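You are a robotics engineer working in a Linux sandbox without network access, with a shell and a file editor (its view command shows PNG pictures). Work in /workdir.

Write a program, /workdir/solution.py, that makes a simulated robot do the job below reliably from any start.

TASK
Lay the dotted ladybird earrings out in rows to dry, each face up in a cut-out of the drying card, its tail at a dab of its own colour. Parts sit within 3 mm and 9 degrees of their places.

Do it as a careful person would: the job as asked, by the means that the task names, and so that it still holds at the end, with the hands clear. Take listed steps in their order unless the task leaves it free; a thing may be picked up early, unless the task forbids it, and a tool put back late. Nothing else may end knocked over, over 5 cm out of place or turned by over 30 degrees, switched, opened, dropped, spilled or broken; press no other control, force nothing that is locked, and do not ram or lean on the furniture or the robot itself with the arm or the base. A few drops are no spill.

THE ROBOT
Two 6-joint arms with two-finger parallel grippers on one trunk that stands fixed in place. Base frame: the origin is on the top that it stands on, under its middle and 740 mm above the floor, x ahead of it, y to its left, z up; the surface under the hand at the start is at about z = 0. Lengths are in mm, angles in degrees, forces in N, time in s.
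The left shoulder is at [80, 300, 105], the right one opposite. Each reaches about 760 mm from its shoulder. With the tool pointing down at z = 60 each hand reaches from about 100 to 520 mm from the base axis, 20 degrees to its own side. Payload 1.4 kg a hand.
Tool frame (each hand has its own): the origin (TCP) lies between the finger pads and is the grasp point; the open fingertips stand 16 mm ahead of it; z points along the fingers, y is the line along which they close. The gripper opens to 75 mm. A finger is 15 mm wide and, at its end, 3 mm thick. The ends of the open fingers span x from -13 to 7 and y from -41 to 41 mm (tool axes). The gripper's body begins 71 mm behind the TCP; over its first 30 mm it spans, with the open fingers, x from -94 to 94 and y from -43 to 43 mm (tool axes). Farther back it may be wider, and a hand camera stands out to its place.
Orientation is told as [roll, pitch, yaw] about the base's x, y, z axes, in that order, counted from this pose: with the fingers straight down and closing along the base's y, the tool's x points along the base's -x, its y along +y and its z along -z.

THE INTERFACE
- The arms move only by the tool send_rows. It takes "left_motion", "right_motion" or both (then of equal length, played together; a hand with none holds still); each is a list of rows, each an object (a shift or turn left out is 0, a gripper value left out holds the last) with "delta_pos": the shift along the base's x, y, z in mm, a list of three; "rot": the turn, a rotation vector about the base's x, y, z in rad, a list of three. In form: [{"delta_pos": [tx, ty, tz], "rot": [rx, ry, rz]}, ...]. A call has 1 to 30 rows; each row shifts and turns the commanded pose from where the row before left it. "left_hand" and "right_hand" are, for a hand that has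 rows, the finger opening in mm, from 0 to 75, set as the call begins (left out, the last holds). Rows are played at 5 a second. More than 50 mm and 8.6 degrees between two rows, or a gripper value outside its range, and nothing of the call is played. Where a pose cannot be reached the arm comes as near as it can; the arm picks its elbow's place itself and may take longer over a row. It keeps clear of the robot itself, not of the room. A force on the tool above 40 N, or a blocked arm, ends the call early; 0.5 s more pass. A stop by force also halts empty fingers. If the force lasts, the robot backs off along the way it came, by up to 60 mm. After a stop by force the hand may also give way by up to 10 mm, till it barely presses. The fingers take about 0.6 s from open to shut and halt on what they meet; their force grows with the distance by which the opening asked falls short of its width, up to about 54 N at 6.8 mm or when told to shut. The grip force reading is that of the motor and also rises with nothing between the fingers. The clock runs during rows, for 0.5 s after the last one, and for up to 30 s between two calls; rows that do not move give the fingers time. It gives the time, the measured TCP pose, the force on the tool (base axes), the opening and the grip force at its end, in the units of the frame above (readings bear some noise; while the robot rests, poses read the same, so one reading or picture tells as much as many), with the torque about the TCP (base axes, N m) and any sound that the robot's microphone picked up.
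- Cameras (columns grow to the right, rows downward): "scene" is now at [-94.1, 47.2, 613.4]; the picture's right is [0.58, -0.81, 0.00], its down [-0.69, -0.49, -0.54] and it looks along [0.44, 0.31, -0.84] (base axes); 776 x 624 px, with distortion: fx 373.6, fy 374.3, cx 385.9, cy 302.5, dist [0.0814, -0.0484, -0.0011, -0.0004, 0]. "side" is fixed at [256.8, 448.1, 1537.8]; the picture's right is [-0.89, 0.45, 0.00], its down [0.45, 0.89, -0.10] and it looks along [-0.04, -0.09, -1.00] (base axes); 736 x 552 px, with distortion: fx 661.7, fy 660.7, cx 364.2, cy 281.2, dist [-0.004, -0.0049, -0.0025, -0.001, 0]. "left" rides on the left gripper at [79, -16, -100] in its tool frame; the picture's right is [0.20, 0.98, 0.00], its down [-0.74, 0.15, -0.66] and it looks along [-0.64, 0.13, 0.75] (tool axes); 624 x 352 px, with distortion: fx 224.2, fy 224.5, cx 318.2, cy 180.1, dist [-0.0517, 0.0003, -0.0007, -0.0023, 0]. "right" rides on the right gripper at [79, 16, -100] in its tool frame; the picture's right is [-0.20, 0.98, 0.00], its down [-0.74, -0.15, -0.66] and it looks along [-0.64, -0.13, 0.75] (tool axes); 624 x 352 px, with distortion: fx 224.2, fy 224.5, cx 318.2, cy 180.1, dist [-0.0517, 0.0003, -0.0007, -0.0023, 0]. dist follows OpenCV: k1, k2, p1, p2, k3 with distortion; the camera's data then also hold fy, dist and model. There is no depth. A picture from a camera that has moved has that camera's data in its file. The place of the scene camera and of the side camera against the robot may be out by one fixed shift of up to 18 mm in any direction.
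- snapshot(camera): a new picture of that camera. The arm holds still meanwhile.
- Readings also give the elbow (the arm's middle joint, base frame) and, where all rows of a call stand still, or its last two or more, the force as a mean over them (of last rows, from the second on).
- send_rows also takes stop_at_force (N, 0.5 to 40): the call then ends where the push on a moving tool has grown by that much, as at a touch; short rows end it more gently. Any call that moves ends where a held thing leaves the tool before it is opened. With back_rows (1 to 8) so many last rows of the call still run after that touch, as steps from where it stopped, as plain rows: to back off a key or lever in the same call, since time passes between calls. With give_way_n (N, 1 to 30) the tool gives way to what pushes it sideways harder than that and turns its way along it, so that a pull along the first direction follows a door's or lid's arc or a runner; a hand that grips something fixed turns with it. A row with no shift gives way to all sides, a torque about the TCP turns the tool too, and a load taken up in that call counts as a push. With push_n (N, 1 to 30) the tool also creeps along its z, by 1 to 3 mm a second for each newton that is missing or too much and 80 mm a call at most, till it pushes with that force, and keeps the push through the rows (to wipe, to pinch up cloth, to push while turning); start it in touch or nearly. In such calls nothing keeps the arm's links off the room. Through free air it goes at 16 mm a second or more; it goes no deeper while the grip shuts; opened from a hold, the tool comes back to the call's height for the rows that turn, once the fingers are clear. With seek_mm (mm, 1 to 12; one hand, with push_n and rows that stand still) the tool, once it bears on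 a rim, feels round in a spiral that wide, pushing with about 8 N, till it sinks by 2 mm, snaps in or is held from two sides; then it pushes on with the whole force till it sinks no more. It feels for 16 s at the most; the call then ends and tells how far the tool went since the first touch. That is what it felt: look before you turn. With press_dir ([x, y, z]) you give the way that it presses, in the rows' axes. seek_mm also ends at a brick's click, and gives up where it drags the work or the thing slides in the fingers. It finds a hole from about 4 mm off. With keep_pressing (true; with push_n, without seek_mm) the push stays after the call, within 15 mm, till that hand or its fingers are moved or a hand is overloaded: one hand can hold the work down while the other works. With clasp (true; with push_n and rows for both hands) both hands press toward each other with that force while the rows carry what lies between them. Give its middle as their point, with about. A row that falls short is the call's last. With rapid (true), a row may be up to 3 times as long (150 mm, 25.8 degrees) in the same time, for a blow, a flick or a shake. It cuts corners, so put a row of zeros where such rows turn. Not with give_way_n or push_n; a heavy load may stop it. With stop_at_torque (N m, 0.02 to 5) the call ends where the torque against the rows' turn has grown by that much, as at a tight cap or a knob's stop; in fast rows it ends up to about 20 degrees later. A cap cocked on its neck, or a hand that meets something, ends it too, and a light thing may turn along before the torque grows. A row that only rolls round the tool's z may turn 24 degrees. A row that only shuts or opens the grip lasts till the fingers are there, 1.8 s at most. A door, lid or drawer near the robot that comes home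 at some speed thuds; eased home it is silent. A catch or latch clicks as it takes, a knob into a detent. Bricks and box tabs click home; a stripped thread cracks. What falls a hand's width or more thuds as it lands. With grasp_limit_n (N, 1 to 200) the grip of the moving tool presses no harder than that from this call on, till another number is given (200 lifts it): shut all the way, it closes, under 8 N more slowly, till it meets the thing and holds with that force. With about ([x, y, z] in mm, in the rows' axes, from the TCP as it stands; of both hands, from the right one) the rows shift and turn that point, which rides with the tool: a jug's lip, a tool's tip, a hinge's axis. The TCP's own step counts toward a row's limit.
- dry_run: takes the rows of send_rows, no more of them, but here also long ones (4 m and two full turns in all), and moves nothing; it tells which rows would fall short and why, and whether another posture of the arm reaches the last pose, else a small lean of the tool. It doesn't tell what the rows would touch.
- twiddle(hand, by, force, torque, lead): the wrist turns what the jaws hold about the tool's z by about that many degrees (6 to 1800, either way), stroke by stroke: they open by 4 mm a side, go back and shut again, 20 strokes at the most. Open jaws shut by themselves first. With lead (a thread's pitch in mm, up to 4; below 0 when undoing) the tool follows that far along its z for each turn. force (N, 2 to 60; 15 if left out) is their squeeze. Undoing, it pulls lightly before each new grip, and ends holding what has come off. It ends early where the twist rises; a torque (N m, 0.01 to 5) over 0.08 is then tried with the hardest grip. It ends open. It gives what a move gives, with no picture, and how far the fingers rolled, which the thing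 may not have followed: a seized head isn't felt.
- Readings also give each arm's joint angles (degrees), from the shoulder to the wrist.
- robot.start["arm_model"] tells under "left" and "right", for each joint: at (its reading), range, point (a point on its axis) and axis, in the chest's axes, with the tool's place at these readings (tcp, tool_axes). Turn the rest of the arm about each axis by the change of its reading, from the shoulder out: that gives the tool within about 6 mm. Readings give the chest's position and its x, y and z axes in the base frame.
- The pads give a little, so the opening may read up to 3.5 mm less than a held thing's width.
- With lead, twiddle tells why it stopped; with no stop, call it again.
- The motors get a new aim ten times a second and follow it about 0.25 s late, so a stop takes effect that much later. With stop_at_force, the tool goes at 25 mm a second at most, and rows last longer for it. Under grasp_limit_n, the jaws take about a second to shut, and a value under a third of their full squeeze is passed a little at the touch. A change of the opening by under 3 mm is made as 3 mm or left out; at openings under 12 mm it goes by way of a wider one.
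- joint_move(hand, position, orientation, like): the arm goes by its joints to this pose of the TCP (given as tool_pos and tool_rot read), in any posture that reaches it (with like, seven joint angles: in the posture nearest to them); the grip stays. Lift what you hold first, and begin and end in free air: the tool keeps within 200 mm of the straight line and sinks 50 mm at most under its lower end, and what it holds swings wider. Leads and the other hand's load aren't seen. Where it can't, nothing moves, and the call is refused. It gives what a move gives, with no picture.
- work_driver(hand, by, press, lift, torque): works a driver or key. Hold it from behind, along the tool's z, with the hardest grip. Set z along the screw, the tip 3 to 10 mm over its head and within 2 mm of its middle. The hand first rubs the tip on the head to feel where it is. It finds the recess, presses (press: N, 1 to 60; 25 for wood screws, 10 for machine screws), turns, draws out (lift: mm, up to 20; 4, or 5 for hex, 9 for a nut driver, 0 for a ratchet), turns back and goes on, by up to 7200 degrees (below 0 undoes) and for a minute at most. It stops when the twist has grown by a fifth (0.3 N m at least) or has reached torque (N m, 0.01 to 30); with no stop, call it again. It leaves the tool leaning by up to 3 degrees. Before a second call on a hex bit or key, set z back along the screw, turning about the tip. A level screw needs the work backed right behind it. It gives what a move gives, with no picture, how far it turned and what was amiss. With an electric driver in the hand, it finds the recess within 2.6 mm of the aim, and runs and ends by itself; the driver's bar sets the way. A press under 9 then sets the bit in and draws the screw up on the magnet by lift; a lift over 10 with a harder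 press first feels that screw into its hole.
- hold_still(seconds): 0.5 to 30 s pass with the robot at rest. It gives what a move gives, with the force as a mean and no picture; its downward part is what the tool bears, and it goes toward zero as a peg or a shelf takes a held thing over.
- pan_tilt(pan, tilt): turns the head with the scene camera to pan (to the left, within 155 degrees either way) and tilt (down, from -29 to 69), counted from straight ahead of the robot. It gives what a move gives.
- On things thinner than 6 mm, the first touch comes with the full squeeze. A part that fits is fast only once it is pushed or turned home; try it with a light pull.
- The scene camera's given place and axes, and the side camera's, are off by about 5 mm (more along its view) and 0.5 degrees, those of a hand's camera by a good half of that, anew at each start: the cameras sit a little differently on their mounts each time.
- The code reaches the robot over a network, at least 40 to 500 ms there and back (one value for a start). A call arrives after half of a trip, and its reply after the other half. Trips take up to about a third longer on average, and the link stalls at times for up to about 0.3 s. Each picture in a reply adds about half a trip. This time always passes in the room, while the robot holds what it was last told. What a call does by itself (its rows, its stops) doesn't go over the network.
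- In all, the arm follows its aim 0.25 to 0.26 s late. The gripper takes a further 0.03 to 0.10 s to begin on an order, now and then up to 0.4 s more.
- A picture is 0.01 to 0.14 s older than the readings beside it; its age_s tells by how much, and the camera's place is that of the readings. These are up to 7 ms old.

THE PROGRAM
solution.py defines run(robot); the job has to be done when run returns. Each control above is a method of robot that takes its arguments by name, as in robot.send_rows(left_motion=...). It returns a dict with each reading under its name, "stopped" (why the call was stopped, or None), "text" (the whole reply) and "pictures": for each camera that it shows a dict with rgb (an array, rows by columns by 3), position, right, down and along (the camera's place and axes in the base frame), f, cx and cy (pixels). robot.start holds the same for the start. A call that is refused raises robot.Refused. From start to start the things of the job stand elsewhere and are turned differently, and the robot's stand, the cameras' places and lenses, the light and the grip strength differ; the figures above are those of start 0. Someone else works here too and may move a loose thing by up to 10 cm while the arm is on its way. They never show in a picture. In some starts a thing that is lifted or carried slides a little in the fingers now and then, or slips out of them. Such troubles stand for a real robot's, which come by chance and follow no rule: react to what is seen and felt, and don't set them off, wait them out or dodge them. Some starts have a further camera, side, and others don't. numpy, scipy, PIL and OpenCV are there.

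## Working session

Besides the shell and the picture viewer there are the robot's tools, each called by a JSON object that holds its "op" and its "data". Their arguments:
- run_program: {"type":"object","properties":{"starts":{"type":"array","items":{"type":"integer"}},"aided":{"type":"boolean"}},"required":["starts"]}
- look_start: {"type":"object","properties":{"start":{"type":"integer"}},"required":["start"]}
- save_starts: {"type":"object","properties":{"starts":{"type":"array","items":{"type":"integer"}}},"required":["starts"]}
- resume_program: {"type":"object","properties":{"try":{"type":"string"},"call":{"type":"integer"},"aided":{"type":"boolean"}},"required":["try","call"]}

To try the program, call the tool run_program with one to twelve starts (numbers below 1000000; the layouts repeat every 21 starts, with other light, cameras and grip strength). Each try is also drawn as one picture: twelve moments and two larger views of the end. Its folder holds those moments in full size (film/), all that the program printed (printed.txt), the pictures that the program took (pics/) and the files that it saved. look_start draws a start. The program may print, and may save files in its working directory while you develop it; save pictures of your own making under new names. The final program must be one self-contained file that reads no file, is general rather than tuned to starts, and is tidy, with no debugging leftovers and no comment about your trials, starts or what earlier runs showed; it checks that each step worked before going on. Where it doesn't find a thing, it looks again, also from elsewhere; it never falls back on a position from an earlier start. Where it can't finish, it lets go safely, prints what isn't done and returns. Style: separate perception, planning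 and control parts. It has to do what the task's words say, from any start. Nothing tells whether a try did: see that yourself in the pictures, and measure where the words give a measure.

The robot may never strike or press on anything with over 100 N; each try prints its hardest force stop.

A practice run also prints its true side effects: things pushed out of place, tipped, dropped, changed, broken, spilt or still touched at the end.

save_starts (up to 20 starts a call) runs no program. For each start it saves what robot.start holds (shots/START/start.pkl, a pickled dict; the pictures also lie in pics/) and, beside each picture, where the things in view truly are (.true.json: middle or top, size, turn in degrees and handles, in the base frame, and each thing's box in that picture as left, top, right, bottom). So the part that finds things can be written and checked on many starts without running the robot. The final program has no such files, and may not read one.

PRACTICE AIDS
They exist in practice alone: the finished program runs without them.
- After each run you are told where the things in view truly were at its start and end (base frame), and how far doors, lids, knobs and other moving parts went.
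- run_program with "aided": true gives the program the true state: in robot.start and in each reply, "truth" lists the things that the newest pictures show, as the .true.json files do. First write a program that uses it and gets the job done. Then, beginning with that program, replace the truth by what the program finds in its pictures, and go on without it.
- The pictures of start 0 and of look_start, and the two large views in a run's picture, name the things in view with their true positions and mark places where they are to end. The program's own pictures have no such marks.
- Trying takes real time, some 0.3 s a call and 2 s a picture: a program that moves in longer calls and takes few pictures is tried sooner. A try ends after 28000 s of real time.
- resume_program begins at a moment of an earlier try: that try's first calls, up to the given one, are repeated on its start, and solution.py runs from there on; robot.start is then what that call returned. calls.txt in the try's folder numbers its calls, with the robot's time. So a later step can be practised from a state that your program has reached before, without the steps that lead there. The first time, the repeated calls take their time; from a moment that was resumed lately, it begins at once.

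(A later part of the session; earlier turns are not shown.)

```bash
cd /workdir; cat src/30_earring.py src/35_room.py
```

```text
# ======================================================================================
# Perception: the earrings
# ======================================================================================
# Earring frame: origin in the middle of the body's underside, x toward the hook, z up.

BODY_HALF = np.array([11.0, 9.0])
DOME_MIDDLE, DOME_HALF = np.array([0.0, 0.0, 4.5]), np.array([10.2, 8.3, 5.0])
DOTS = np.array([(x, side * y, z) for x, y, z in ((-5.7, 2.95, 8.3), (-1.47, 5.26, 8.45), (3.1, 3.63, 8.85))
                 for side in (-1, 1)])
SEAM = np.c_[np.arange(-8.0, 4.1, 2), np.zeros(7), (7.35, 8.25, 9.0, 9.3, 9.5, 9.4, 9.15)]
HEAD = np.array([8.4, 0.0, 6.8])
HOOK_CORNERS = np.array([(11.1, 2.5), (15.0, 5.0), (29.2, 4.9), (32.05, 2.1)])
HOOK_HEIGHT = 0.6


def hook_points(corners, height):
    """Points along the wire loop."""
    parts = ((0, (0.5,)), (1, np.linspace(0.05, 0.95, 6)), (2, (0.3, 0.7)))
    half = [corners[i] + part * (corners[i + 1] - corners[i]) for i, along in parts for part in along]
    half += [corners[3] * (1, part) for part in (0.25, 0.75)]
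    return np.array([(x, side * y, height) for x, y in half for side in (-1, 1)])


HOOK = hook_points(HOOK_CORNERS, HOOK_HEIGHT)
DOME_FIELD = np.array([(-8.2, 0, 7.2), (-1.5, 2.0, 9.3), (-1.5, -2.0, 9.3), (-4.5, 6.0, 6.8),
                       (-4.5, -6.0, 6.8), (2.5, 6.8, 6.8), (2.5, -6.8, 6.8)])


def behind_dome(points, eye, size=0.98):
    """Whether the dome stands between the eye and these points (earring frame)."""
    start, way = (points - DOME_MIDDLE) / DOME_HALF, (eye[..., None, :] - points) / DOME_HALF
    nearest = np.maximum(-(start * way).sum(-1) / (way * way).sum(-1), 0)
    return np.linalg.norm(start + nearest[..., None] * way, axis=-1) < size


def with_domes(picture, poses):
    """The picture, with what lies behind earrings at these poses counted as hidden."""
    frames = [inverse(m) @ picture.pose for m in poses]
    covered = copy(picture)
    covered.hidden = lambda points: np.any(
        [picture.hidden(points)] + [behind_dome(apply(m, points), m[:3, 3], 1.2) for m in frames], 0)
    return covered


@dataclass
class EarringFit:
    seen: np.ndarray          # the earring's pose in the camera's frame
    dots: float               # how clearly each part shows, from 0 to about 1
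    seam: float
    hook: float
    head: float
    colour: int

    @property
    def score(self):
        return self.dots + 0.5 * self.seam + 0.8 * self.hook + 0.3 * self.head

    @property
    def sure(self):
        return self.dots > 0.35 and self.head > 0.35 and self.hook > 0.2


class EarringView:
    """The part of a picture round one earring, as evidence for its dots, head and hook."""

    ZOOM = 3

    def __init__(self, picture, seen):
        self.picture, neutral = picture, picture.neutral
        middle = apply(seen, DOME_MIDDLE[None])
        self.scale = self.ZOOM * picture.focal[0] / middle[0, 2]
        reach = int(55 * self.scale / self.ZOOM)
        at = np.clip(picture.pixels(middle)[0], 0, np.array(picture.rgb.shape[1::-1]) - 1).astype(int)
        self.corner = np.maximum(at - reach, 0)
        crop = picture.rgb[self.corner[1]:at[1] + reach, self.corner[0]:at[0] + reach]
        crop = cv2.resize(crop, None, fx=self.ZOOM, fy=self.ZOOM, interpolation=cv2.INTER_CUBIC)
        self.rgb = np.maximum(crop, 0)
        value = cv2.morphologyEx(self.rgb.max(-1), cv2.MORPH_OPEN, disk(0.6 * self.scale))
        self.value = self.blurred(value, 0.9)
        self.spots = 2.6 * self.blurred(self.hollows(value, 2.1), 0.8)
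        self.lines = 5 * self.blurred(np.minimum(self.hollows(self.blurred(self.rgb.max(-1), 0.2), 0.8), 0.3), 0.3)
        gold = self.blurred(self.rgb[..., 0] / neutral[0] - self.rgb[..., 2] / neutral[2], 0.25)
        wire = np.tanh(cv2.morphologyEx(gold, cv2.MORPH_TOPHAT, disk(1.5 * self.scale)) / 0.16)
        self.wire, self.wide_wire = 1.3 * self.blurred(wire, 0.4), 1.9 * self.blurred(wire, 0.8)

    def blurred(self, image, width):
        return cv2.GaussianBlur(image, (0, 0), width * self.scale)

    def hollows(self, image, radius):
        """How much darker than their surroundings the marks of up to this radius are."""
        return 1 - (image + 3) / (cv2.morphologyEx(image, cv2.MORPH_CLOSE, disk(radius * self.scale)) + 3)

    def look_up(self, image, seen, points):
        uv = (self.picture.pixels(apply(seen, points)) - self.corner + 0.5) * self.ZOOM - 0.5
        uv = uv.reshape(-1, len(points), 2).astype(np.float32)
        return cv2.remap(image, uv[..., 0], uv[..., 1], cv2.INTER_LINEAR)

    def in_view(self, seen, points):
        """Which of these points the camera can see."""
        return self.picture.shows(apply(seen, points)) & ~behind_dome(points + (0, 0, 0.4), inverse(seen)[:3, 3])

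    def visible(self, seen):
        """The points of dots, seam and hook that the camera can see at this pose."""
        return [points[self.in_view(seen, points)] for points in (DOTS, SEAM, HOOK)]

    def evidence(self, poses, visible, rough=False):
        """How clearly dots, seam, hook and head show at each of these poses."""
        images = (self.spots, self.lines, self.wide_wire if rough else self.wire)
        parts = [self.look_up(image, poses, points).sum(-1) / max(len(points), least) if len(points)
                 else np.zeros(len(poses)) for image, points, least in zip(images, visible, (4, 5, 10))]
        dome = np.median(self.look_up(self.value, poses, DOME_FIELD), -1)
        head = 1 - self.look_up(self.value, poses, HEAD[None])[:, 0] / (dome + 5)
        return np.stack(parts + [np.clip(head / 0.6, 0, 1)], -1)

    def search(self, seen, reach, yaws):
        """The best poses, with unlike yaws, among shifts up to reach in the earring's own plane."""
        steps = np.arange(-reach, reach + 0.1, 1.0)
        x, y = (grid.ravel() for grid in np.meshgrid(steps, steps))
        found = []
        for yaw in yaws:
            poses = seen @ flat_pose(x, y, yaw)
            scores = self.evidence(poses, self.visible(seen @ flat_pose(0, 0, yaw)), True) @ (1, 0.2, 0.8, 0.3)
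            found.append((scores.max(), yaw, poses[scores.argmax()]))
        best = []
        for _, yaw, m in sorted(found, key=lambda entry: -entry[0]):
            if all(abs(wrapped(yaw - other)) > rad(20) for other, _ in best):
                best.append((yaw, m))
        return [m for _, m in best[:3]]

    def refine(self, seen, spread, weights=(1, 0.5, 0.8, 0.1)):
        """Climb to the best pose; spread says how freely each of its six numbers may change."""
        rng, spread = np.random.default_rng(0), np.asarray(spread, float)
        visible, mean = self.visible(seen), np.zeros(6)
        cover = np.diag(np.minimum(spread, [1.0] * 3 + [rad(4)] * 3) ** 2)
        for _ in range(14):
            steps = rng.multivariate_normal(mean, cover, 400)
            scores = self.evidence(seen @ step_pose(steps), visible) @ weights
            scores -= 0.004 * ((steps / np.maximum(spread, 1e-6)) ** 2).sum(1)
            best = steps[np.argsort(-scores)[:50]]
            cover = (best - mean).T @ (best - mean) / len(best)
            mean = best.mean(0)
        return self.judge(seen @ step_pose(mean))

    def judge(self, seen):
        clear = self.in_view(seen, DOME_FIELD)
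        field = self.look_up(self.rgb, seen, DOME_FIELD)[0]
        colour = colour_of(np.median(field[clear] if clear.any() else field, 0) / self.picture.neutral)
        return EarringFit(seen, *self.evidence(seen[None], self.visible(seen))[0], colour)


def colour_of(rgb):
    """The index in COLOURS of a white-balanced colour."""
    hues = np.array([(1.0, 0.2, 0.2), (1.0, 0.76, 0.18), (0.42, 1.0, 0.28), (1.0, 1.0, 1.0)])
    return int(np.linalg.norm(hues - rgb / max(rgb.max(), 1e-6), axis=1).argmin())


LYING = (5.0, 5.0, 0.0, 0.0, 0.0, rad(20))


def fit_lying(picture, guess, reach=5, yaws=rad(np.arange(0, 360, 5))):
    """Fit an earring that lies flat near guess, a level pose in the base frame."""
    seen = inverse(picture.pose) @ guess
    if not picture.inside(picture.pixels(apply(seen, DOME_MIDDLE[None])), 8)[0]:
        return None
    view = EarringView(picture, seen)
    fits = [view.refine(start, LYING) for start in view.search(seen, reach, yaws)]
    return max(fits, key=lambda fit: fit.score)


# ======================================================================================
# Perception: the table and what stands on it
# ======================================================================================

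TABLE_MIDDLE, TABLE_HALF = np.array([300.0, 0.0]), np.array([420.0, 930.0])


def robot_cover(camera, capsules, bases, margin=14.0):
    """A test of which points, given in the frame of a camera at this pose, the robot hides."""
    spheres = [(centre, radius) for a, b, radius in capsules
               for centre in apply(inverse(camera), np.linspace(a, b, int(np.linalg.norm(b - a) / radius) + 2))]

    def hidden(points):
        rays = points / np.linalg.norm(points, axis=-1, keepdims=True)
        places = apply(camera, points)
        behind = np.zeros(points.shape[:-1], bool)
        for centre, radius in spheres:
            if centre @ centre > (2 * radius + margin) ** 2:
                behind |= rays @ centre > np.sqrt(centre @ centre - (radius + margin) ** 2)
        for base in bases:
            behind |= to_box(places[..., :2] - base[:2], PLATE_HALF[:2] - 10) < margin
        return behind

    return hidden


def table_colour(picture, card=None):
    """The colour of the bare table in a picture, beside the card if that is known; None if none shows."""
    points = np.mgrid[0:440:10, -800:800:10, 0:1].reshape(3, -1).T.astype(float)
    if card is not None:
        points = points[to_box(apply(inverse(card), points)[:, :2], CARD_HALF) > 15]
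    seen = apply(inverse(picture.pose), points)
    seen = seen[picture.shows(seen)]
    seen = seen[np.argsort(np.linalg.norm(seen, axis=1))[:max(400, len(seen) // 2)]]
    return np.median(sample(picture.rgb, picture.pixels(seen)), 0) if len(seen) > 30 else None


def find_spots(top):
    """Places in a top view that look like an earring's body, with their colours, the clearest first."""
    red, green, blue = np.moveaxis(top.rgb, -1, 0)
    value = top.rgb.max(-1) + 0.15
    light = top.blurred(top.rgb.min(-1), 3.5)
    ring = disk(19 / top.scale) - np.pad(disk(19 / top.scale - 1), 1)
    ground = ndimage.percentile_filter(top.blurred(green, 2.0), 88, footprint=ring)
    clues = np.clip(np.dstack([(red - 1.45 * np.maximum(green, blue)) / value / 0.35,
                               (np.minimum(red, 1.25 * green) - 2.0 * blue) / value / 0.3,
                               (green - np.maximum(red, blue)) / value / 0.3]), 0, 1.3)
    strengths = np.dstack([top.blurred(clues, 4.5) - 1.3 * top.blurred(clues, 18.0),
                           2.5 * (light / np.maximum(ground, 0.5) - 1)])
    strength = np.where(ndimage.binary_erosion(top.valid, disk(4 / top.scale)), strengths.max(-1), 0)
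    peaks = (strength == cv2.dilate(strength, disk(14 / top.scale))) & (strength > 0.12)
    order = np.argsort(-strength[peaks])
    return list(zip(top.points[peaks][order], strengths[peaks].argmax(-1)[order]))


def lies_on_table(top, place):
    """Whether bare table surrounds this place."""
    ring = top.cells(place + 21 * axis_turn(2, np.arange(24) * np.pi / 12)[:, :, 0])
    rgb = top.rgb[ring][top.valid[ring]]
    level = rgb.mean(-1) + 1e-3
    plain = (np.abs(rgb / level[:, None] - 1).max(-1) < 0.14) & (level > 0.55) & (level < 1.4)
    return len(rgb) > 6 and plain.mean() > 0.65


class Room:
    """How far points are from all that may stand up from the table, as the scene camera saw it.

    Whatever isn't bare table is taken to rise as high as it can without hiding bare table behind it.
    Overhangs can't be told from one viewpoint, so the far upper part of the room counts as taken.
    """

    CELL, HEIGHT = 8.0, 720.0
    OVERHANG = (450.0, 350.0)

    def __init__(self, top, eye, card, spots):
        self.walls = [self.find_wall(top, side) for side in (-1, 1)]
        self.top, self.taken = top, self.find_taken(top, card, spots)
        self.corner = np.r_[top.corner, 0.0]
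        axes = [np.arange(low, low + size, self.CELL)
                for low, size in zip(self.corner, np.r_[2 * TABLE_HALF, self.HEIGHT])]
        points = np.stack(np.meshgrid(*axes, indexing="ij"), -1)
        shadows = eye + (points - eye) * (eye[2] / np.maximum(eye[2] - points[..., 2:], 1.0))
        rows, columns = top.cells(shadows)
        backed = self.taken[rows, columns] | (np.abs(shadows[..., :2] - TABLE_MIDDLE) > TABLE_HALF).any(-1)
        solid = np.logical_and.accumulate(backed, -1)
        solid |= (points[..., ::2] > self.OVERHANG).all(-1)
        self.distances = self.CELL * (ndimage.distance_transform_edt(~solid) - ndimage.distance_transform_edt(solid)
                                      + solid - 0.5)

    @staticmethod
    def find_wall(top, side):
        """How far to this side a straight edge runs along the whole table."""
        light = np.log(top.blurred(top.rgb.mean(-1), 2.5) + 0.04)
        usable = ndimage.binary_erosion(top.valid, iterations=3) & (top.points[..., 0] < 620)
        drop = np.where(usable, side * (np.roll(light, 1, 0) - np.roll(light, -1, 0)), 0)
        drop = ndimage.maximum_filter1d(drop, 3, 0)
        y = side * top.points[:, 0, 1]
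        edge = ((drop > 0.06).sum(1) > np.maximum(0.6 * usable.sum(1), 150 / top.scale)) & (y > 380)
        return y[edge].min() + top.scale if edge.any() else np.inf

    def find_taken(self, top, card, spots):
        """The cells of the top view that are cut off from the bare table round the card."""
        light = np.log(top.blurred(top.rgb, 2.0) + 0.08)
        slopes = np.hypot(*np.gradient(light, top.scale, axis=(0, 1))).max(-1)
        seam = ndimage.maximum_filter(top.source, 5) != ndimage.minimum_filter(top.source, 5)
        level = top.rgb.mean(-1)
        marks = top.valid & ((slopes > 0.03) & ~seam | (np.ptp(light, axis=-1) > 0.35) | (level < 0.45))
        from_card = to_box(apply(inverse(card), top.points)[..., :2], CARD_HALF)
        marks &= from_card > 20
        for place in spots:
            marks &= np.linalg.norm(top.points[..., :2] - place[:2], axis=-1) > 22
        parts, count = ndimage.label(cv2.dilate(marks.astype(np.uint8), disk(4 / top.scale)))
        large = [max(r.stop - r.start, c.stop - c.start) * top.scale > 55 for r, c in ndimage.find_objects(parts)]
        marks &= np.r_[False, large][parts]
        x, y = top.points[..., 0], top.points[..., 1]
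        marks |= ~top.valid & (x > 260)
        within = (y > -self.walls[0]) & (y < self.walls[1]) & (x > -40)
        gap = disk(18 / top.scale)
        parts, _ = ndimage.label(within & (cv2.dilate(marks.astype(np.uint8), gap) == 0))
        free = np.isin(parts, parts[(from_card < 0) & (parts > 0)])
        return (cv2.dilate(free.astype(np.uint8), gap) == 0) & within

    def clearance(self, points):
        at = (points - self.corner) / self.CELL
        return ndimage.map_coordinates(self.distances, np.moveaxis(at, -1, 0), order=1, mode="nearest")

    def wall_clearance(self, points):
        return np.minimum(self.walls[1] - points[..., 1], self.walls[0] + points[..., 1])

    def is_table(self, points):
        return ~self.taken[self.top.cells(points)] & (self.wall_clearance(points) > 10) & (points[..., 0] > -90)
```

```bash
cd /workdir; cat src/40_model.py src/45_scene.py
```

```text
# ======================================================================================
# Perception: where the hands truly are
# ======================================================================================

def read_tool(reading, hand):
    turn = Rotation.from_euler("xyz", reading[hand + "_tool_rot"], degrees=True).as_matrix()
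    return pose(turn @ TOOL_DOWN, reading[hand + "_tool_pos"])


class ArmModel:
    """The true poses of one hand and its camera, from the joints as read and as commanded.

    Its numbers: the joints' zero offsets, their wind-up under the motors' pull, their sag
    under the hand's weight, the place and lean of the stand, and the camera's seat.
    "True" means true to the table as the scene camera shows it.
    """

    OFFSET, WIND_UP, SAG, STAND, SEAT = np.split(np.arange(28), [6, 12, 17, 22])
    USUAL = np.r_[np.zeros(6), 0.45, 0.075, 0.09, 0.16, 0.12, 0.11,
                  rad([0.0015, 0.0011, 0.0057, 0.0057, 0.0057]), np.zeros(11)]
    SPREAD = np.r_[rad([2, 1, 1, 3, 3, 3]), 0.15, 0.04, 0.04, 0.06, 0.06, 0.06,
                   rad([0.001, 0.001, 0.003, 0.003, 0.003]), 14, 14, 3, rad([0.7, 0.7]),
                   [2.5] * 3, rad([0.25] * 3)]
    VIEW_NOISE = np.r_[[0.5] * 3, rad([0.1] * 3)]
    HAND_MIDDLE = np.array([-40.0, 0.0, -100.0])

    def __init__(self, start, hand):
        self.kinematics = Kinematics(start, hand)
        self.read_mount = inverse(read_tool(start, hand)) @ Picture(start["pictures"][hand]).read_pose
        self.adopt(self.USUAL)

    def adopt(self, numbers):
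        self.numbers = numbers
        self.mount = self.read_mount @ step_pose(numbers[self.SEAT])
        foot = pose(place=self.kinematics.base * (1, 1, 0))
        self.stand = foot @ step_pose(np.r_[numbers[self.STAND], 0]) @ inverse(foot)

    def links(self, read, command):
        """The joints' angles behind their springs."""
        return read - self.numbers[self.WIND_UP] * (command - read)

    def levers(self, links):
        """The lever of the hand's weight about each joint but the first."""
        upper, fore, wrist, tool = self.kinematics.frames(links)
        middle = apply(tool, self.HAND_MIDDLE[None])[..., 0, :]
        centre = apply(tool, -WRIST_TO_TCP[None])[..., 0, :]
        axes = [(frame[..., :3, 3], frame[..., :3, 1]) for frame in (upper, fore, wrist)]
        axes += [(centre, wrist[..., :3, 0]), (centre, tool[..., :3, 2])]
        return np.stack([np.cross(middle - point, axis)[..., 2] for point, axis in axes], -1)

    def true_joints(self, links):
        joints = links + self.numbers[self.OFFSET]
        joints[..., 1:] += self.numbers[self.SAG] * self.levers(links)
        return joints

    def tool(self, links):
        return self.stand @ self.kinematics.tool(self.true_joints(links))

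    def solve(self, tool):
        """The links' angles for true tool poses."""
        wanted = self.kinematics.joints(inverse(self.stand) @ tool)
        links = wanted - self.numbers[self.OFFSET]
        for _ in range(2):
            links = links + wanted - self.true_joints(links)
        return links

    def calibrate(self, views, card, fingertips=None):
        """Fit the numbers to views of the card, each (read, command, the card as seen), and to the
        fingertips as seen; returns the root mean square miss of each view, in noise units."""
        read, command, seen = (np.array(part) for part in zip(*views))

        def misses():
            told = card @ inverse(self.mount @ seen)
            return pose_step(inverse(self.tool(self.links(read, command))) @ told) / self.VIEW_NOISE

        def residuals(x):
            self.adopt(self.USUAL + self.SPREAD * x)
            tips = [] if fingertips is None else (apply(self.mount, fingertips[None])[0] - TIP) / 0.25
            return np.r_[x, tips, misses().ravel()]

        residuals(least_squares(residuals, (self.numbers - self.USUAL) / self.SPREAD,
                                loss="soft_l1", f_scale=2.0, max_nfev=20, ftol=1e-3).x)
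        return np.sqrt(np.mean(misses() ** 2, 1))


# ======================================================================================
# Perception: what is known of the scene
# ======================================================================================

SEATS = pose(place=SLOT_TAILS + (12.15, 0.0, -SLOT_DEPTH))


@dataclass(eq=False)
class Earring:
    """An earring that isn't seated yet."""
    place: np.ndarray
    colour: int
    checked: bool = False     # whether a hand's camera has shown how it lies
    handled: int = 0


class Scene:
    """The card, the earrings and the room, kept up to date from pictures."""

    def __init__(self):
        self.card = self.room = self.unseen = None
        self.lift = 0.0                       # how far the scene camera sits above its given place
        self.votes = np.zeros((len(DABS), len(COLOURS)))
        self.filled = np.zeros(len(DABS), bool)
        self.loose, self.false_spots = [], []

    @property
    def dabs(self):
        return np.where(self.votes.any(1), self.votes.argmax(1), -1)

    @property
    def seated(self):
        return self.card @ SEATS[self.filled]

    def open_slots(self, colour):
        return np.flatnonzero((self.dabs == colour) & ~self.filled)

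    def from_card(self, points):
        return to_box(apply(inverse(self.card), np.atleast_2d(points))[..., :2], CARD_HALF)

    def resting(self, m):
        """The level pose on the table or on the card below this pose."""
        return levelled(m, CARD_TOP if self.from_card(m[:3, 3])[0] < 0 else 0.0)

    def others(self, earring=None):
        """The poses of all known earrings but this one."""
        return np.array([other.place for other in self.loose if other is not earring]
                        + list(self.seated)).reshape(-1, 4, 4)

    def count_dabs(self, picture, seen):
        read = read_dabs(picture, seen)
        shown = np.flatnonzero((read >= 0) & ~self.filled)
        self.votes[shown, read[shown]] += 1

    def survey(self, pictures, extra=()):
        """Take in scene pictures of the whole table; extra ones serve only to find earrings.

        Returns whether the card was found.
        """
        rough = search_card(pictures, (280.0, 0.0), (220.0, 620.0), rad(np.arange(0, 360, 4)))
        fits = [(fit_card(picture, inverse(picture.pose) @ rough), picture) for picture in pictures]
        fit, picture = max(fits, key=lambda entry: entry[0].count if entry[0] else 0)
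        if fit is None or fit.count < 120:
            return False
        if self.card is None:
            self.lift = CARD_TOP - (picture.pose @ fit.seen)[2, 3]
            for each in [*pictures, *extra]:
                each.pose = raised(each.read_pose, self.lift)
        card = levelled(picture.pose @ fit.seen, CARD_TOP)
        if self.card is None or not same_place(card, self.card):
            self.card = card
        self.count_dabs(picture, fit.seen)
        tops = [TopView(group, TABLE_MIDDLE, TABLE_HALF, 2.5, 3.0) for group in (pictures, extra) if group]
        spots = [spot for top in tops for spot in find_spots(top) if lies_on_table(top, spot[0])]
        eye = np.mean([each.pose[:3, 3] for each in pictures], 0)
        self.room = Room(tops[0], eye, self.card, [place for place, _ in spots])
        self.unseen = ~np.any([ndimage.binary_erosion(top.valid, iterations=4) for top in tops], 0)
        self.add_spots(spots)
        return True

    def add_spots(self, spots):
        """List the spots on the table that no known earring accounts for."""
        for place, colour in spots:
            here = flat_pose(*place[:2], 0.0)
            listed = np.array([*self.others(), *self.false_spots]).reshape(-1, 4, 4)
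            if self.room.is_table(place) and self.from_card(place)[0] > 4 and np.all(apart(listed, here) > 20):
                self.loose.append(Earring(here, int(colour)))

    def trusted(self, picture, fit):
        return (fit is not None and fit.count > 70 and fit.share > 0.5
                and dab_votes(picture, fit.seen, self.dabs) >= 2)

    def track_card(self, picture, held=None):
        """The card's pose as a hand's picture shows it near its last place; None if it isn't there."""
        picture = with_domes(picture, [*self.seated] + ([] if held is None else [held]))
        seen = inverse(picture.pose) @ self.card
        fit = fit_card(picture, seen, (8, 6, 4, 2.5, 2))
        if not self.trusted(picture, fit):
            fit = settle_card(picture, seen, self.dabs)
            if not self.trusted(picture, fit):
                return None
        self.card = levelled(picture.pose @ fit.seen, CARD_TOP)
        return picture.pose @ fit.seen

    def find_earring(self, picture, earring):
        """The fit of this earring at or near its last place in a hand's picture, or None."""
        top = TopView([picture], earring.place[:2, 3], (130.0, 130.0), 2.0, earring.place[2, 3] + 5)
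        spots = [(place, colour) for place, colour in find_spots(top)
                 if np.linalg.norm(apply(self.card, DABS)[:, :2] - place[:2], axis=1).min() > 6]
        guesses = [(flat_pose(*place[:2], 0.0), colour) for place, colour in spots]
        guesses = [guess for guess, colour in guesses
                   if (colour == earring.colour or apart(guess, earring.place) < 20)
                   and np.all(apart(self.others(earring), guess) > 14)]
        guesses.sort(key=lambda guess: apart(guess, earring.place))
        for guess in guesses[:3] + [earring.place]:
            fit = fit_lying(picture, self.resting(guess), 6)
            if fit and fit.sure and np.all(apart(self.others(earring), picture.pose @ fit.seen) > 10):
                return fit
        return None

    def scan(self, picture, place):
        """List the spots that a hand's picture shows round a place, and note that part as seen."""
        top = TopView([picture], place[:2], (150.0, 150.0), 2.0, 3.0)
        self.add_spots([spot for spot in find_spots(top) if lies_on_table(top, spot[0])])
        clear = ndimage.binary_erosion(top.valid, iterations=6)
        near = np.linalg.norm(top.points - picture.pose[:3, 3], axis=-1) < 380
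        self.unseen[self.room.top.cells(top.points[clear & near])] = False


def same_place(a, b):
    return apart(a, b) < 8 and abs(wrapped(yaw_of(a) - yaw_of(b))) < rad(2.5)


def seat_miss(picture, card, slot):
    """How far the earring in a cut-out is from its seat, in units of the play it has; None if there is none."""
    seat = card @ SEATS[slot]
    fit = fit_lying(picture, seat, 5, rad(np.arange(-15, 16, 5)))
    if fit is None or not fit.sure:
        return None
    miss = pose_step(inverse(seat) @ picture.pose @ fit.seen)[[0, 1, 5]]
    return np.abs(miss / (1.6, 1.4, rad(5))).max()


def fit_held(picture, mount, held):
    """Refine a held earring's pose in the tool frame; None if it doesn't show there."""
    seen = inverse(mount) @ held
    fit = EarringView(picture, seen).refine(seen, (3, 1, 0, 0, 0, rad(8)))
    return mount @ fit.seen if fit.dots > 0.3 else None
```

```bash
cd /workdir; cat src/50_plan.py src/60_control.py
```

```text
# ======================================================================================
# Planning
# ======================================================================================

WIDE_OPEN, OPEN, RELEASE = 75.0, 30.0, 26.0
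HOVER, DROP = 36.0, SLOT_DEPTH + 2.0
HOME, UPRIGHT, PARK = rad(np.array([(0, -20, 110, 82, 0, 0), (0, -36, 88, 10, 0, 0), (0, -50, 58, 10, 0, 0)]))
BARRED = 1000.0               # the cost from which a posture may not be used


def grasp_pose(turn, pitch):
    """The tool in an earring's frame, with the lowest part of the fingertips beside the body's middle."""
    turn, pitch = np.broadcast_arrays(turn, pitch)
    axes = axis_turn(2, turn) @ axis_turn(1, pitch) @ TOOL_DOWN
    along = -4.5 * np.clip(pitch / rad(15), -1, 1)
    anchor = TIP + along[..., None] * (1, 0, 0)
    height = (6.2 - np.abs(along)) * np.abs(np.sin(pitch))
    return pose(axes, height[..., None] * (0, 0, 1) - (axes @ anchor[..., None])[..., 0])


def grasp_choices():
    """All grasps across the body, what each costs to pick with, and what more to seat with."""
    end, skew, pitch = (grid.ravel() for grid in np.meshgrid(
        (0, 180), (0, 13, -13, 26, -26, 39, -39), (0, 10, -10, 20, -20, 29, -29)))
    picking = (skew / 22) ** 2 + (pitch / 20) ** 2 + np.abs(skew * pitch) / 600
    seating = (skew / 16) ** 2 + (np.minimum(pitch, 0) / 13) ** 2 + (np.maximum(pitch, 0) / 30) ** 2
    return grasp_pose(rad(end + skew), rad(pitch)), picking, seating


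GRASPS, PICK_COSTS, SEAT_COSTS = grasp_choices()
EARRING_SPHERES = np.array([(-1.5, 0, 0, 10), (2.5, 0, 0, 10), (18, 0, -3, 6), (27, 0, -3, 6)], float)


def nearness(clearance, least, ample, scale):
    """A cost that starts below the ample clearance and bars what is below the least."""
    return (np.maximum(ample - clearance, 0) / scale) ** 2 + BARRED * (clearance < least)


@dataclass
class Transfer:
    """One pick and one put: into a cut-out, or onto the table for a better grasp."""
    arm: object
    grasp: np.ndarray
    cost: float
    slot: int = None
    spot: np.ndarray = None


class Planner:
    """Chooses postures and paths that keep clear of the robot, the room and the work."""

    RELAY_COST, SWITCH_COST = 5.0, 3.0

    def __init__(self, scene, arms):
        self.scene, self.arms = scene, arms
        self.rng = np.random.default_rng(0)
        self.failures = []                    # (arm, links) of postures at which something went wrong

    @staticmethod
    def bulk(arm, joints, opening):
        """Centres and radii of the spheres that fill hand, wrist and forearm, in that order."""
        _, fore, wrist, tool = arm.kinematics.frames(joints)
        parts = ((tool, hand_spheres(opening, arm.model.mount[:3, 3])), (wrist, WRIST_SPHERES), (fore, FORE_SPHERES))
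        return (np.concatenate([apply(frame, spheres[:, :3]) for frame, spheres in parts], -2),
                np.concatenate([spheres[:, 3] for _, spheres in parts]))

    def robot_clearance(self, arm, links, opening):
        """How near the arm comes to itself, the stands, the mast and the other, parked arm."""
        centres, radii = self.bulk(arm, links, opening)
        upper, fore, _, _ = arm.kinematics.frames(links)
        shoulder, elbow = upper[:, None, :3, 3], fore[:, None, :3, 3]
        hand = centres[:, :1 - len(FORE_SPHERES) - len(WRIST_SPHERES)]
        own = np.minimum(to_segment(hand, shoulder, elbow) - UPPER_RADIUS,
                         np.linalg.norm(hand - shoulder, axis=-1) - SHOULDER_RADIUS) - radii[:hand.shape[1]]
        other = next(each for each in self.arms if each is not arm).kinematics
        gaps = [to_segment(centres, a, b) - radius for a, b, radius in [MAST, *arm_capsules(other, PARK)[:4]]]
        gaps += [to_box(centres - each.kinematics.base * (1, 1, 0), PLATE_HALF) for each in self.arms]
        gaps.append(to_box(centres - MAST_FOOT[0], MAST_FOOT[1]) - MAST_FOOT[2])
        return np.minimum(own.min(-1), (np.min(gaps, 0) - radii).min(-1))

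    def work_clearance(self, centres, radii, spare):
        """How near the hand comes to the card, the earrings but the spare one, and the table."""
        bottoms = centres[..., 2] - radii
        clearance = bottoms[:, FINGERTIP_SPHERES:].min(-1) - 4
        poses, spheres = np.nonzero(bottoms < 26)
        points = centres[poses, spheres]
        gaps = to_box(apply(inverse(self.scene.card), points) + (0, 0, 20), np.r_[CARD_HALF, 20])
        gaps[(spheres < FINGERTIP_SPHERES) & (gaps > -2.5 + radii[spheres]) & (points[:, 2] > CARD_TOP)] = np.inf
        lumps = apply(self.scene.others(spare), EARRING_SPHERES[:, :3])
        for lump, radius in zip(np.moveaxis(lumps, 1, 0), EARRING_SPHERES[:, 3]):
            gaps = np.minimum(gaps, cdist(points, lump).min(-1, initial=np.inf) - radius)
        np.minimum.at(clearance, poses, gaps - radii[spheres])
        return clearance

    def risk(self, arm, links, opening=OPEN, spare=None):
        """A cost for how near these postures come to the joints' ends and to obstacles."""
        slack = arm.kinematics.slack(links)
        risks, usable = np.full(slack.shape, np.inf), slack > rad(1.5)
        links = links[usable]
        centres, radii = self.bulk(arm, arm.model.true_joints(links), opening)
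        centres = apply(arm.model.stand, centres)
        doubt = 0.0 if arm.calibrated else 25.0
        room = self.scene.room
        risks[usable] = (nearness(np.degrees(slack[usable]), 4, 10, 3)
                         + nearness(self.robot_clearance(arm, links, opening), -2, 22, 6)
                         + nearness((room.wall_clearance(centres) - radii).min(-1) - doubt, 2, 35, 7)
                         + nearness((room.clearance(centres) - radii).min(-1) - doubt, -np.inf, 30, 9)
                         + nearness(self.work_clearance(centres, radii, spare), -np.inf, 5, 1.5))
        for failed_arm, failed in self.failures:
            if failed_arm is arm:
                risks[usable] += 12 * np.exp(-((links - failed) ** 2).sum(-1) / rad(14) ** 2)
        return risks

    def grasp_risk(self, arm, tools, spare):
        """The risk of coming down to these tool poses from above."""
        links = arm.model.solve(np.array([tools, raised(tools, HOVER)]))
        reach = np.linalg.norm(tools[..., :2, 3] - arm.kinematics.base[:2], axis=-1)
        return self.risk(arm, links, OPEN, spare).max(0) + (reach / 400) ** 4

    def switch_cost(self, arm):
        return self.SWITCH_COST * (arm.parked + (not arm.calibrated))

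    def transfer(self, earring):
        """The best next transfer that takes this earring toward a cut-out of its colour, or None."""
        slots = self.scene.open_slots(earring.colour)
        seats = raised(self.scene.card @ SEATS[slots], DROP)[:, None] @ GRASPS
        picks = [self.grasp_risk(arm, earring.place @ GRASPS, earring) + PICK_COSTS + self.switch_cost(arm)
                 for arm in self.arms]
        puts = [self.grasp_risk(arm, seats, earring) + SEAT_COSTS for arm in self.arms]
        options = []
        if earring.place[2, 3] == 0:
            for arm, pick, put in zip(self.arms, picks, puts):
                slot, grasp = np.unravel_index(np.argmin(pick + put), put.shape)
                options.append(Transfer(arm, GRASPS[grasp], (pick + put)[slot, grasp], slot=slots[slot]))
        relay_cost = self.RELAY_COST * (1 + earring.handled)
        if all(option.cost > np.min(picks) + np.min(puts) + relay_cost for option in options):
            options += self.relays(earring, picks, [put.min(0) + PICK_COSTS for put in puts], relay_cost)
        return min((option for option in options if option.cost < BARRED), key=lambda o: o.cost, default=None)

    def relays(self, earring, picks, puts, relay_cost):
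        """For each arm, the best way to lay the earring where it can be taken for its cut-out."""
        spots = self.free_spots(earring, 40)
        carry = (apart(spots, earring.place) + apart(spots, self.scene.card)) / 400

        def costs(arm, grasp_costs):
            best = np.argsort(grasp_costs)[:4]
            best = best[grasp_costs[best] < BARRED]
            table = np.full((len(spots), len(GRASPS)), np.inf)
            table[:, best] = self.grasp_risk(arm, spots[:, None] @ GRASPS[best], earring) + grasp_costs[best]
            return table

        onward = [costs(arm, put).min(1) for arm, put in zip(self.arms, puts)]
        options = []
        for arm, pick in zip(self.arms, picks):
            rest = np.min([cost + self.SWITCH_COST * (other is not arm) for other, cost in zip(self.arms, onward)], 0)
            total = costs(arm, pick) + (rest + carry + relay_cost)[:, None]
            if total.size:
                spot, grasp = np.unravel_index(total.argmin(), total.shape)
                options.append(Transfer(arm, GRASPS[grasp], total[spot, grasp], spot=spots[spot]))
        return options

    def free_spots(self, earring, count):
        """Poses on roomy parts of the table, spread out from near the earring, in all turns."""
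        points = np.mgrid[120:500:20, -700:700:20, 0:1].reshape(3, -1).T.astype(float)
        room = np.min([self.scene.from_card(points), self.scene.room.clearance(points) - 15,
                       self.scene.room.wall_clearance(points) - 40,
                       cdist(points, self.scene.others(earring)[:, :3, 3]).min(1, initial=np.inf) - 15]
                      + [to_box(points - arm.kinematics.base * (1, 1, 0), PLATE_HALF) for arm in self.arms], 0)
        points = points[room > min(50, np.percentile(room, 97))]
        ends = np.array([earring.place[:3, 3], self.scene.card[:3, 3]])
        chosen = []
        for point in points[np.argsort(cdist(points, ends) @ (1.0, 0.7))]:
            if len(chosen) < count and all(np.linalg.norm(point - other) > 50 for other in chosen):
                chosen.append(point)
        x, y, _ = np.array(chosen).T[..., None]
        return flat_pose(x, y, rad(np.arange(0, 360, 24))).reshape(-1, 4, 4)

    def resting_spot(self, arm, earring, held):
        """The best place nearby to put a held earring down."""
        spots = self.free_spots(earring, 25)
        costs = self.grasp_risk(arm, spots @ inverse(held), earring) + apart(spots, arm.tool) / 100
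        return spots[costs.argmin()]

    def view(self, place, heights):
        """The best arm and tool pose to look at a place from one of these heights; None if there is none."""
        turn, pitch, height = (grid.ravel() for grid in np.meshgrid(
            rad(np.arange(0, 360, 20)), rad([-30, -15, 0, 15, 30]), heights))
        tools = flat_pose(*place[:2], 0.0, place[2] + height) @ grasp_pose(turn, pitch)
        options = []
        for arm in self.arms:
            links = arm.model.solve(tools)
            costs = (self.risk(arm, links) + ((pitch - rad(8)) / rad(22)) ** 2 + (height - heights[0]) / 25
                     + 0.5 * np.nan_to_num(np.abs(links - (HOME if arm.parked else arm.links)).max(1))
                     + np.linalg.norm(place[:2] - arm.kinematics.base[:2]) / 100 + self.switch_cost(arm))
            options.append((costs.min(), arm, tools[costs.argmin()]))
        cost, arm, tool = min(options, key=lambda option: option[0])
        return (arm, tool) if cost < BARRED else None

    def card_views(self, arm, count):
        """Safe tool poses, as unlike as can be, from which the hand's camera sees the card well."""
        size, card = 3000, self.scene.card
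        turns = axis_turn(2, self.rng.uniform(-np.pi, np.pi, size))
        leans = step_pose(np.c_[np.zeros((size, 3)), self.rng.uniform(-1, 1, (size, 2)) * rad(22), np.zeros(size)])
        places = card[:3, 3] + np.c_[self.rng.normal(0, 110, (size, 2)), self.rng.uniform(70, 125, size)]
        tools = pose(turns, places) @ leans @ pose(TOOL_DOWN)
        links = arm.model.solve(tools)
        edges = apply(inverse(tools @ arm.model.mount) @ card, EDGE_POINTS[::8])
        shown = (np.abs(edges[..., :2]) < edges[..., 2:] * (1.3, 0.72)).all(-1)
        sight = (shown * np.minimum(220 / np.linalg.norm(edges, axis=-1), 1) ** 2).mean(1)
        costs = self.risk(arm, links, WIDE_OPEN) + 12 * np.maximum(0.6 - sight, 0)
        pool = np.argsort(costs)[:max(4 * count, int((costs < 1).sum()))]
        pool = pool[costs[pool] < BARRED]
        chosen = list(pool[:1])
        while 0 < len(chosen) < count:
            chosen.append(pool[cdist(links[pool], links[chosen]).min(1).argmax()])
        return tools[sorted(chosen, key=lambda index: links[index, 5])]

    @staticmethod
    def lane(kinematics, corners, parts):
        """Link angles at parts of each leg between corners, with the fingertips' height changing evenly."""
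        def tip_height(tools):
            return (tools @ np.r_[TIP, 1])[..., 2]

        heights = tip_height(kinematics.tool(corners))
        links = corners[..., :-1, None, :] + parts[:, None] * np.diff(corners, axis=-2)[..., None, :]
        wanted = heights[..., :-1, None] + parts * np.diff(heights)[..., None]
        tools = kinematics.tool(links)
        tools[..., 2, 3] += wanted - tip_height(tools)
        return kinematics.joints(tools).reshape(corners.shape[:-2] + (-1, 6))

    def route(self, arm, goal, opening, carrying=False):
        """Link angles, one a row, along a clear way to the goal links; None if none is found."""
        kinematics, start = arm.kinematics, arm.links
        ends = self.risk(arm, np.array([start, goal]), opening)
        parts = np.arange(1, 11) / 10
        allowed = np.interp(np.arange(1, 31), (0, 6, 24, 30), (min(ends[0], 2 * BARRED), 0, 0, ends[1]))

        def judge(vias):
            corners = np.concatenate([np.tile(start, (len(vias), 1, 1)), vias, np.tile(goal, (len(vias), 1, 1))], 1)
            paths = self.lane(kinematics, corners, parts)
            risks = self.risk(arm, paths, opening)
            excess = np.maximum(risks - allowed, 0).max(1)
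            length = np.linalg.norm(np.diff(corners, axis=1) * (2, 2, 2, 1, 1, 0.7), axis=-1).sum(1)
            height = np.nan_to_num(kinematics.tool(paths)[..., 2, 3].mean(1))
            return corners, excess, excess + 2 * risks.mean(1) + length + carrying * height / 30

        mean = self.lane(kinematics, np.array([start, goal]), np.array([1, 2]) / 3)
        mean = np.where(np.isnan(mean), HOME, mean)
        corners, excess, cost = (part[0] for part in judge(mean[None]))
        spread = np.tile(rad([12, 20, 20, 20, 20, 35]), (2, 1))
        for _ in range(7):
            if excess < 1:
                break
            noise = 0.7 * (self.rng.normal(size=(70, 2, 6)) + self.rng.normal(size=(70, 1, 6)))
            vias = np.clip(mean + spread * noise, kinematics.low + rad(8), kinematics.high - rad(8))
            tools = kinematics.tool(vias)
            tools[..., 2, 3] = np.clip(tools[..., 2, 3], HOVER + TIP_DEPTH + CARD_TOP, 220)
            vias = np.where(np.isnan(kinematics.joints(tools)), vias, kinematics.joints(tools))
            all_corners, excesses, costs = judge(vias)
            order = np.argsort(costs)
            if costs[order[0]] < cost:
                corners, excess, cost = all_corners[order[0]], excesses[order[0]], costs[order[0]]
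            if cost < BARRED:
                mean, spread = corners[1:3], 0.65 * spread
        if not excess < BARRED / 2:
            return None
        return self.evenly(kinematics, np.vstack([start, self.lane(kinematics, corners, np.arange(1, 41) / 40)]))

    @staticmethod
    def evenly(kinematics, path):
        """A dense path thinned out to one posture a row, slower toward its ends."""
        tools = kinematics.tool(path)
        steps = pose_step(inverse(tools[:-1]) @ tools[1:])
        rows = np.max([np.linalg.norm(steps[:, :3], axis=1) / 34, np.linalg.norm(steps[:, 3:], axis=1) / rad(6.5),
                       np.abs(np.diff(path, axis=0)).max(1) / rad(6.5)], 0)
        along = np.r_[0, np.cumsum(rows + 1e-6)]
        inner = np.linspace(0, along[-1], int(along[-1]) + 2)
        stops = np.r_[0.4 * inner[1], inner[1:-1], along[-1] - 0.4 * inner[1], along[-1]]
        return np.stack([np.interp(stops, along, joint) for joint in path.T], -1)


# ======================================================================================
# Control
# ======================================================================================

class Halted(Exception):
    """A move ended early."""


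class Arm:
    """Moves one arm to true poses, making up for the friction in its joints.

    A joint follows its command only once that is ahead by more than its lag; with the command
    midway between the two lags it rests without creeping.
    """

    LAG = rad(np.array([[-0.68, -1.6, -1.05, -0.78, -0.8, -0.62], [0.68, 1.05, 1.05, 0.78, 0.8, 0.62]]))
    PULSE_GAIN = np.array([0.85, 0.9, 0.95, 0.42, 0.48, 0.48])
    PULSE_SCATTER = rad(np.array([0.12, 0.2, 0.2, 0.1, 0.06, 0.09]))
    ROW_SHIFT, ROW_TURN = 45.0, rad(8)

    def __init__(self, robot, hand):
        self.robot, self.hand = robot, hand
        self.model = ArmModel(robot.start, hand)
        self.kinematics = self.model.kinematics
        self.lag = self.LAG.copy()
        self.note(robot.start)
        self.command = self.read

    def note(self, reply):
        self.read = self.kinematics.joints(read_tool(reply, self.hand))
        self.opening = reply[self.hand + "_opening"]

    @property
    def links(self):
        return self.model.links(self.read, self.command)

    @property
    def tool(self):
        return self.model.tool(self.links)

    def look(self):
        """A picture from the hand's camera, with its true pose."""
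        picture = Picture(self.robot.snapshot(camera=self.hand)["pictures"][self.hand])
        self.read = self.kinematics.joints(picture.read_pose @ inverse(self.model.read_mount))
        picture.pose = self.tool @ self.model.mount
        picture.hidden = hand_cover(self.model.mount, self.opening)
        return picture

    def rows(self, commands):
        """Rows that lead through these joint commands, and the command after each."""
        rows, after, last = [], [], self.command
        for command in commands:
            ends = self.kinematics.tool(np.array([last, command]))
            step = pose_step(inverse(ends[0]) @ ends[1])
            count = int(max(np.linalg.norm(step[:3]) / self.ROW_SHIFT, np.linalg.norm(step[3:]) / self.ROW_TURN)) + 1
            between = np.linspace(last, command, count + 1)
            tools = self.kinematics.tool(between)
            for a, b in zip(tools, tools[1:]):
                rows.append({"delta_pos": (b - a)[:3, 3].tolist(),
                             "rot": pose_step(b @ inverse(a))[3:].tolist()})
            after += list(between[1:])
            last = command
        return rows, after

    def play(self, commands, opening=None, **options):
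        if opening is not None:
            options[self.hand + "_hand"] = float(opening)
        rows, after = self.rows(commands)
        for first in range(0, len(rows), 30):
            reply = self.robot.send_rows(**{self.hand + "_motion": rows[first:first + 30]}, **options)
            self.command = after[first:first + 30][-1]
            self.note(reply)
            LOG.append(("move", self.hand, self.command, reply))
            if reply["stopped"]:
                self.command = self.read
                raise Halted(reply["stopped"])

    def swing(self, joints):
        """Go by the joints to a posture that lies in the arm's own plane, straight ahead."""
        tool = self.kinematics.tool(joints)
        turn = Rotation.from_matrix(tool[:3, :3] @ TOOL_DOWN).as_euler("xyz", degrees=True)
        shoulder, elbow, pitch = np.degrees(joints[1:4]).tolist()
        reply = self.robot.joint_move(hand=self.hand, position=tool[:3, 3].tolist(), orientation=turn.tolist(),
                                      like=[0.0, shoulder, 0.0, elbow, pitch, 90.0, 0.0])
        LOG.append(("move", self.hand, joints, reply))
        self.command = self.read = joints

    def follow(self, path, opening=None, rest=3):
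        """Go through these link angles, one a row, and come to rest at the last."""
        path = np.atleast_2d(path)
        start, middle = self.links, self.lag.mean(0)
        steps = np.diff(np.vstack([start, path]), axis=0)
        ways = np.where(np.abs(steps) > rad(0.01), np.sign(steps), 0)
        commands = path + middle + ways * (self.lag[1] - middle)
        self.play([*commands, *[commands[-1]] * rest, path[-1] + middle], opening)
        self.learn(ways[-1], self.links - path[-1], 0.25)

    def pulse(self, step):
        """Move the links by a small step, with one row beyond their lags."""
        start, middle = self.links, self.lag.mean(0)
        lag, half = self.lag[1] - middle, np.abs(step) / self.PULSE_GAIN / 2
        height = np.sign(step) * (lag + half + np.sqrt(half * (half + 2 * lag)))
        self.play([start + middle + height] + [start + middle + step] * 2)
        self.learn(np.sign(step), (self.links - start - step) / self.PULSE_GAIN, 0.2)

    def learn(self, ways, overshoot, rate):
        """Adjust the lags of the joints that moved by how far they overshot."""
        for side, way in enumerate((-1, 1)):
            lag = self.lag[side] - rate * (ways == way) * np.clip(overshoot, -rad(0.8), rad(0.8))
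            self.lag[side] = np.clip(lag, self.LAG[side] - rad(0.5), self.LAG[side] + rad(0.5))

    def line(self, tool, step=12.0):
        """Link angles along a straight line from here to a true tool pose."""
        start = self.tool
        way = pose_step(inverse(start) @ tool)
        count = int(max(np.linalg.norm(way[:3]) / step, np.linalg.norm(way[3:]) / rad(0.4 * step))) + 1
        return self.model.solve(start @ step_pose(np.arange(1, count + 1)[:, None] / count * way))

    def miss(self, links, grip, goal):
        """The shift and turn, in the goal's axes, by which the frame grip of the tool misses its goal."""
        return pose_step(inverse(goal) @ self.model.tool(links) @ grip)

    def fine_step(self, grip, goal, tolerance):
        """The step of those joints that promise to bring the miss down farthest."""
        trials = self.links + np.vstack([np.zeros(6), 1e-4 * np.eye(6)])
        misses = self.miss(trials, grip, goal) / tolerance
        effects = (misses[1:] - misses[0]).T / 1e-4
        scatter = ((effects * self.PULSE_SCATTER) ** 2).sum(0)
        best = (np.inf, None)
        for code in range(1, 64):
            used = (code >> np.arange(6)) & 1 > 0
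            step = np.zeros(6)
            step[used] = np.linalg.lstsq(effects[:, used], -misses[0], rcond=None)[0]
            cost = ((misses[0] + effects @ step) ** 2).sum() + scatter[used].sum()
            best = min(best, (cost, step), key=lambda entry: entry[0])
        return best[1]

    def settle(self, grip, find_goal, tolerance, tries=8):
        """Pulse the frame grip of the tool to the goal that find_goal gives; whether it got there."""
        for attempt in range(tries + 1):
            goal = find_goal()
            LOG.append(("settle", self.hand, attempt, self.miss(self.links, grip, goal), self.lag.copy()))
            if np.all(np.abs(self.miss(self.links, grip, goal)) <= tolerance):
                return True
            if attempt < tries:
                step = self.fine_step(grip, goal, tolerance)
                before = self.links
                self.pulse(step)
                LOG.append(("fine", self.hand, step, self.links - before))
        return False

    def touch_down(self, tool, press=4.0, tries=4):
        """Sink straight to a true tool pose and on, until the fingertips rest on something."""
        for _ in range(tries):
            lag = self.lag.copy()
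            tool = raised(tool, -press)
            self.follow(self.line(tool, 6.0))
            self.lag = lag
            LOG.append(("touch", self.hand, self.tool, tool))
            if self.tool[2, 3] - tool[2, 3] > 0.6 * press:
                self.play([self.links + self.lag.mean(0)] * 2)
                return True
        return False

    def set_fingers(self, opening, **options):
        self.play([self.command] * 3, opening, **options)
```

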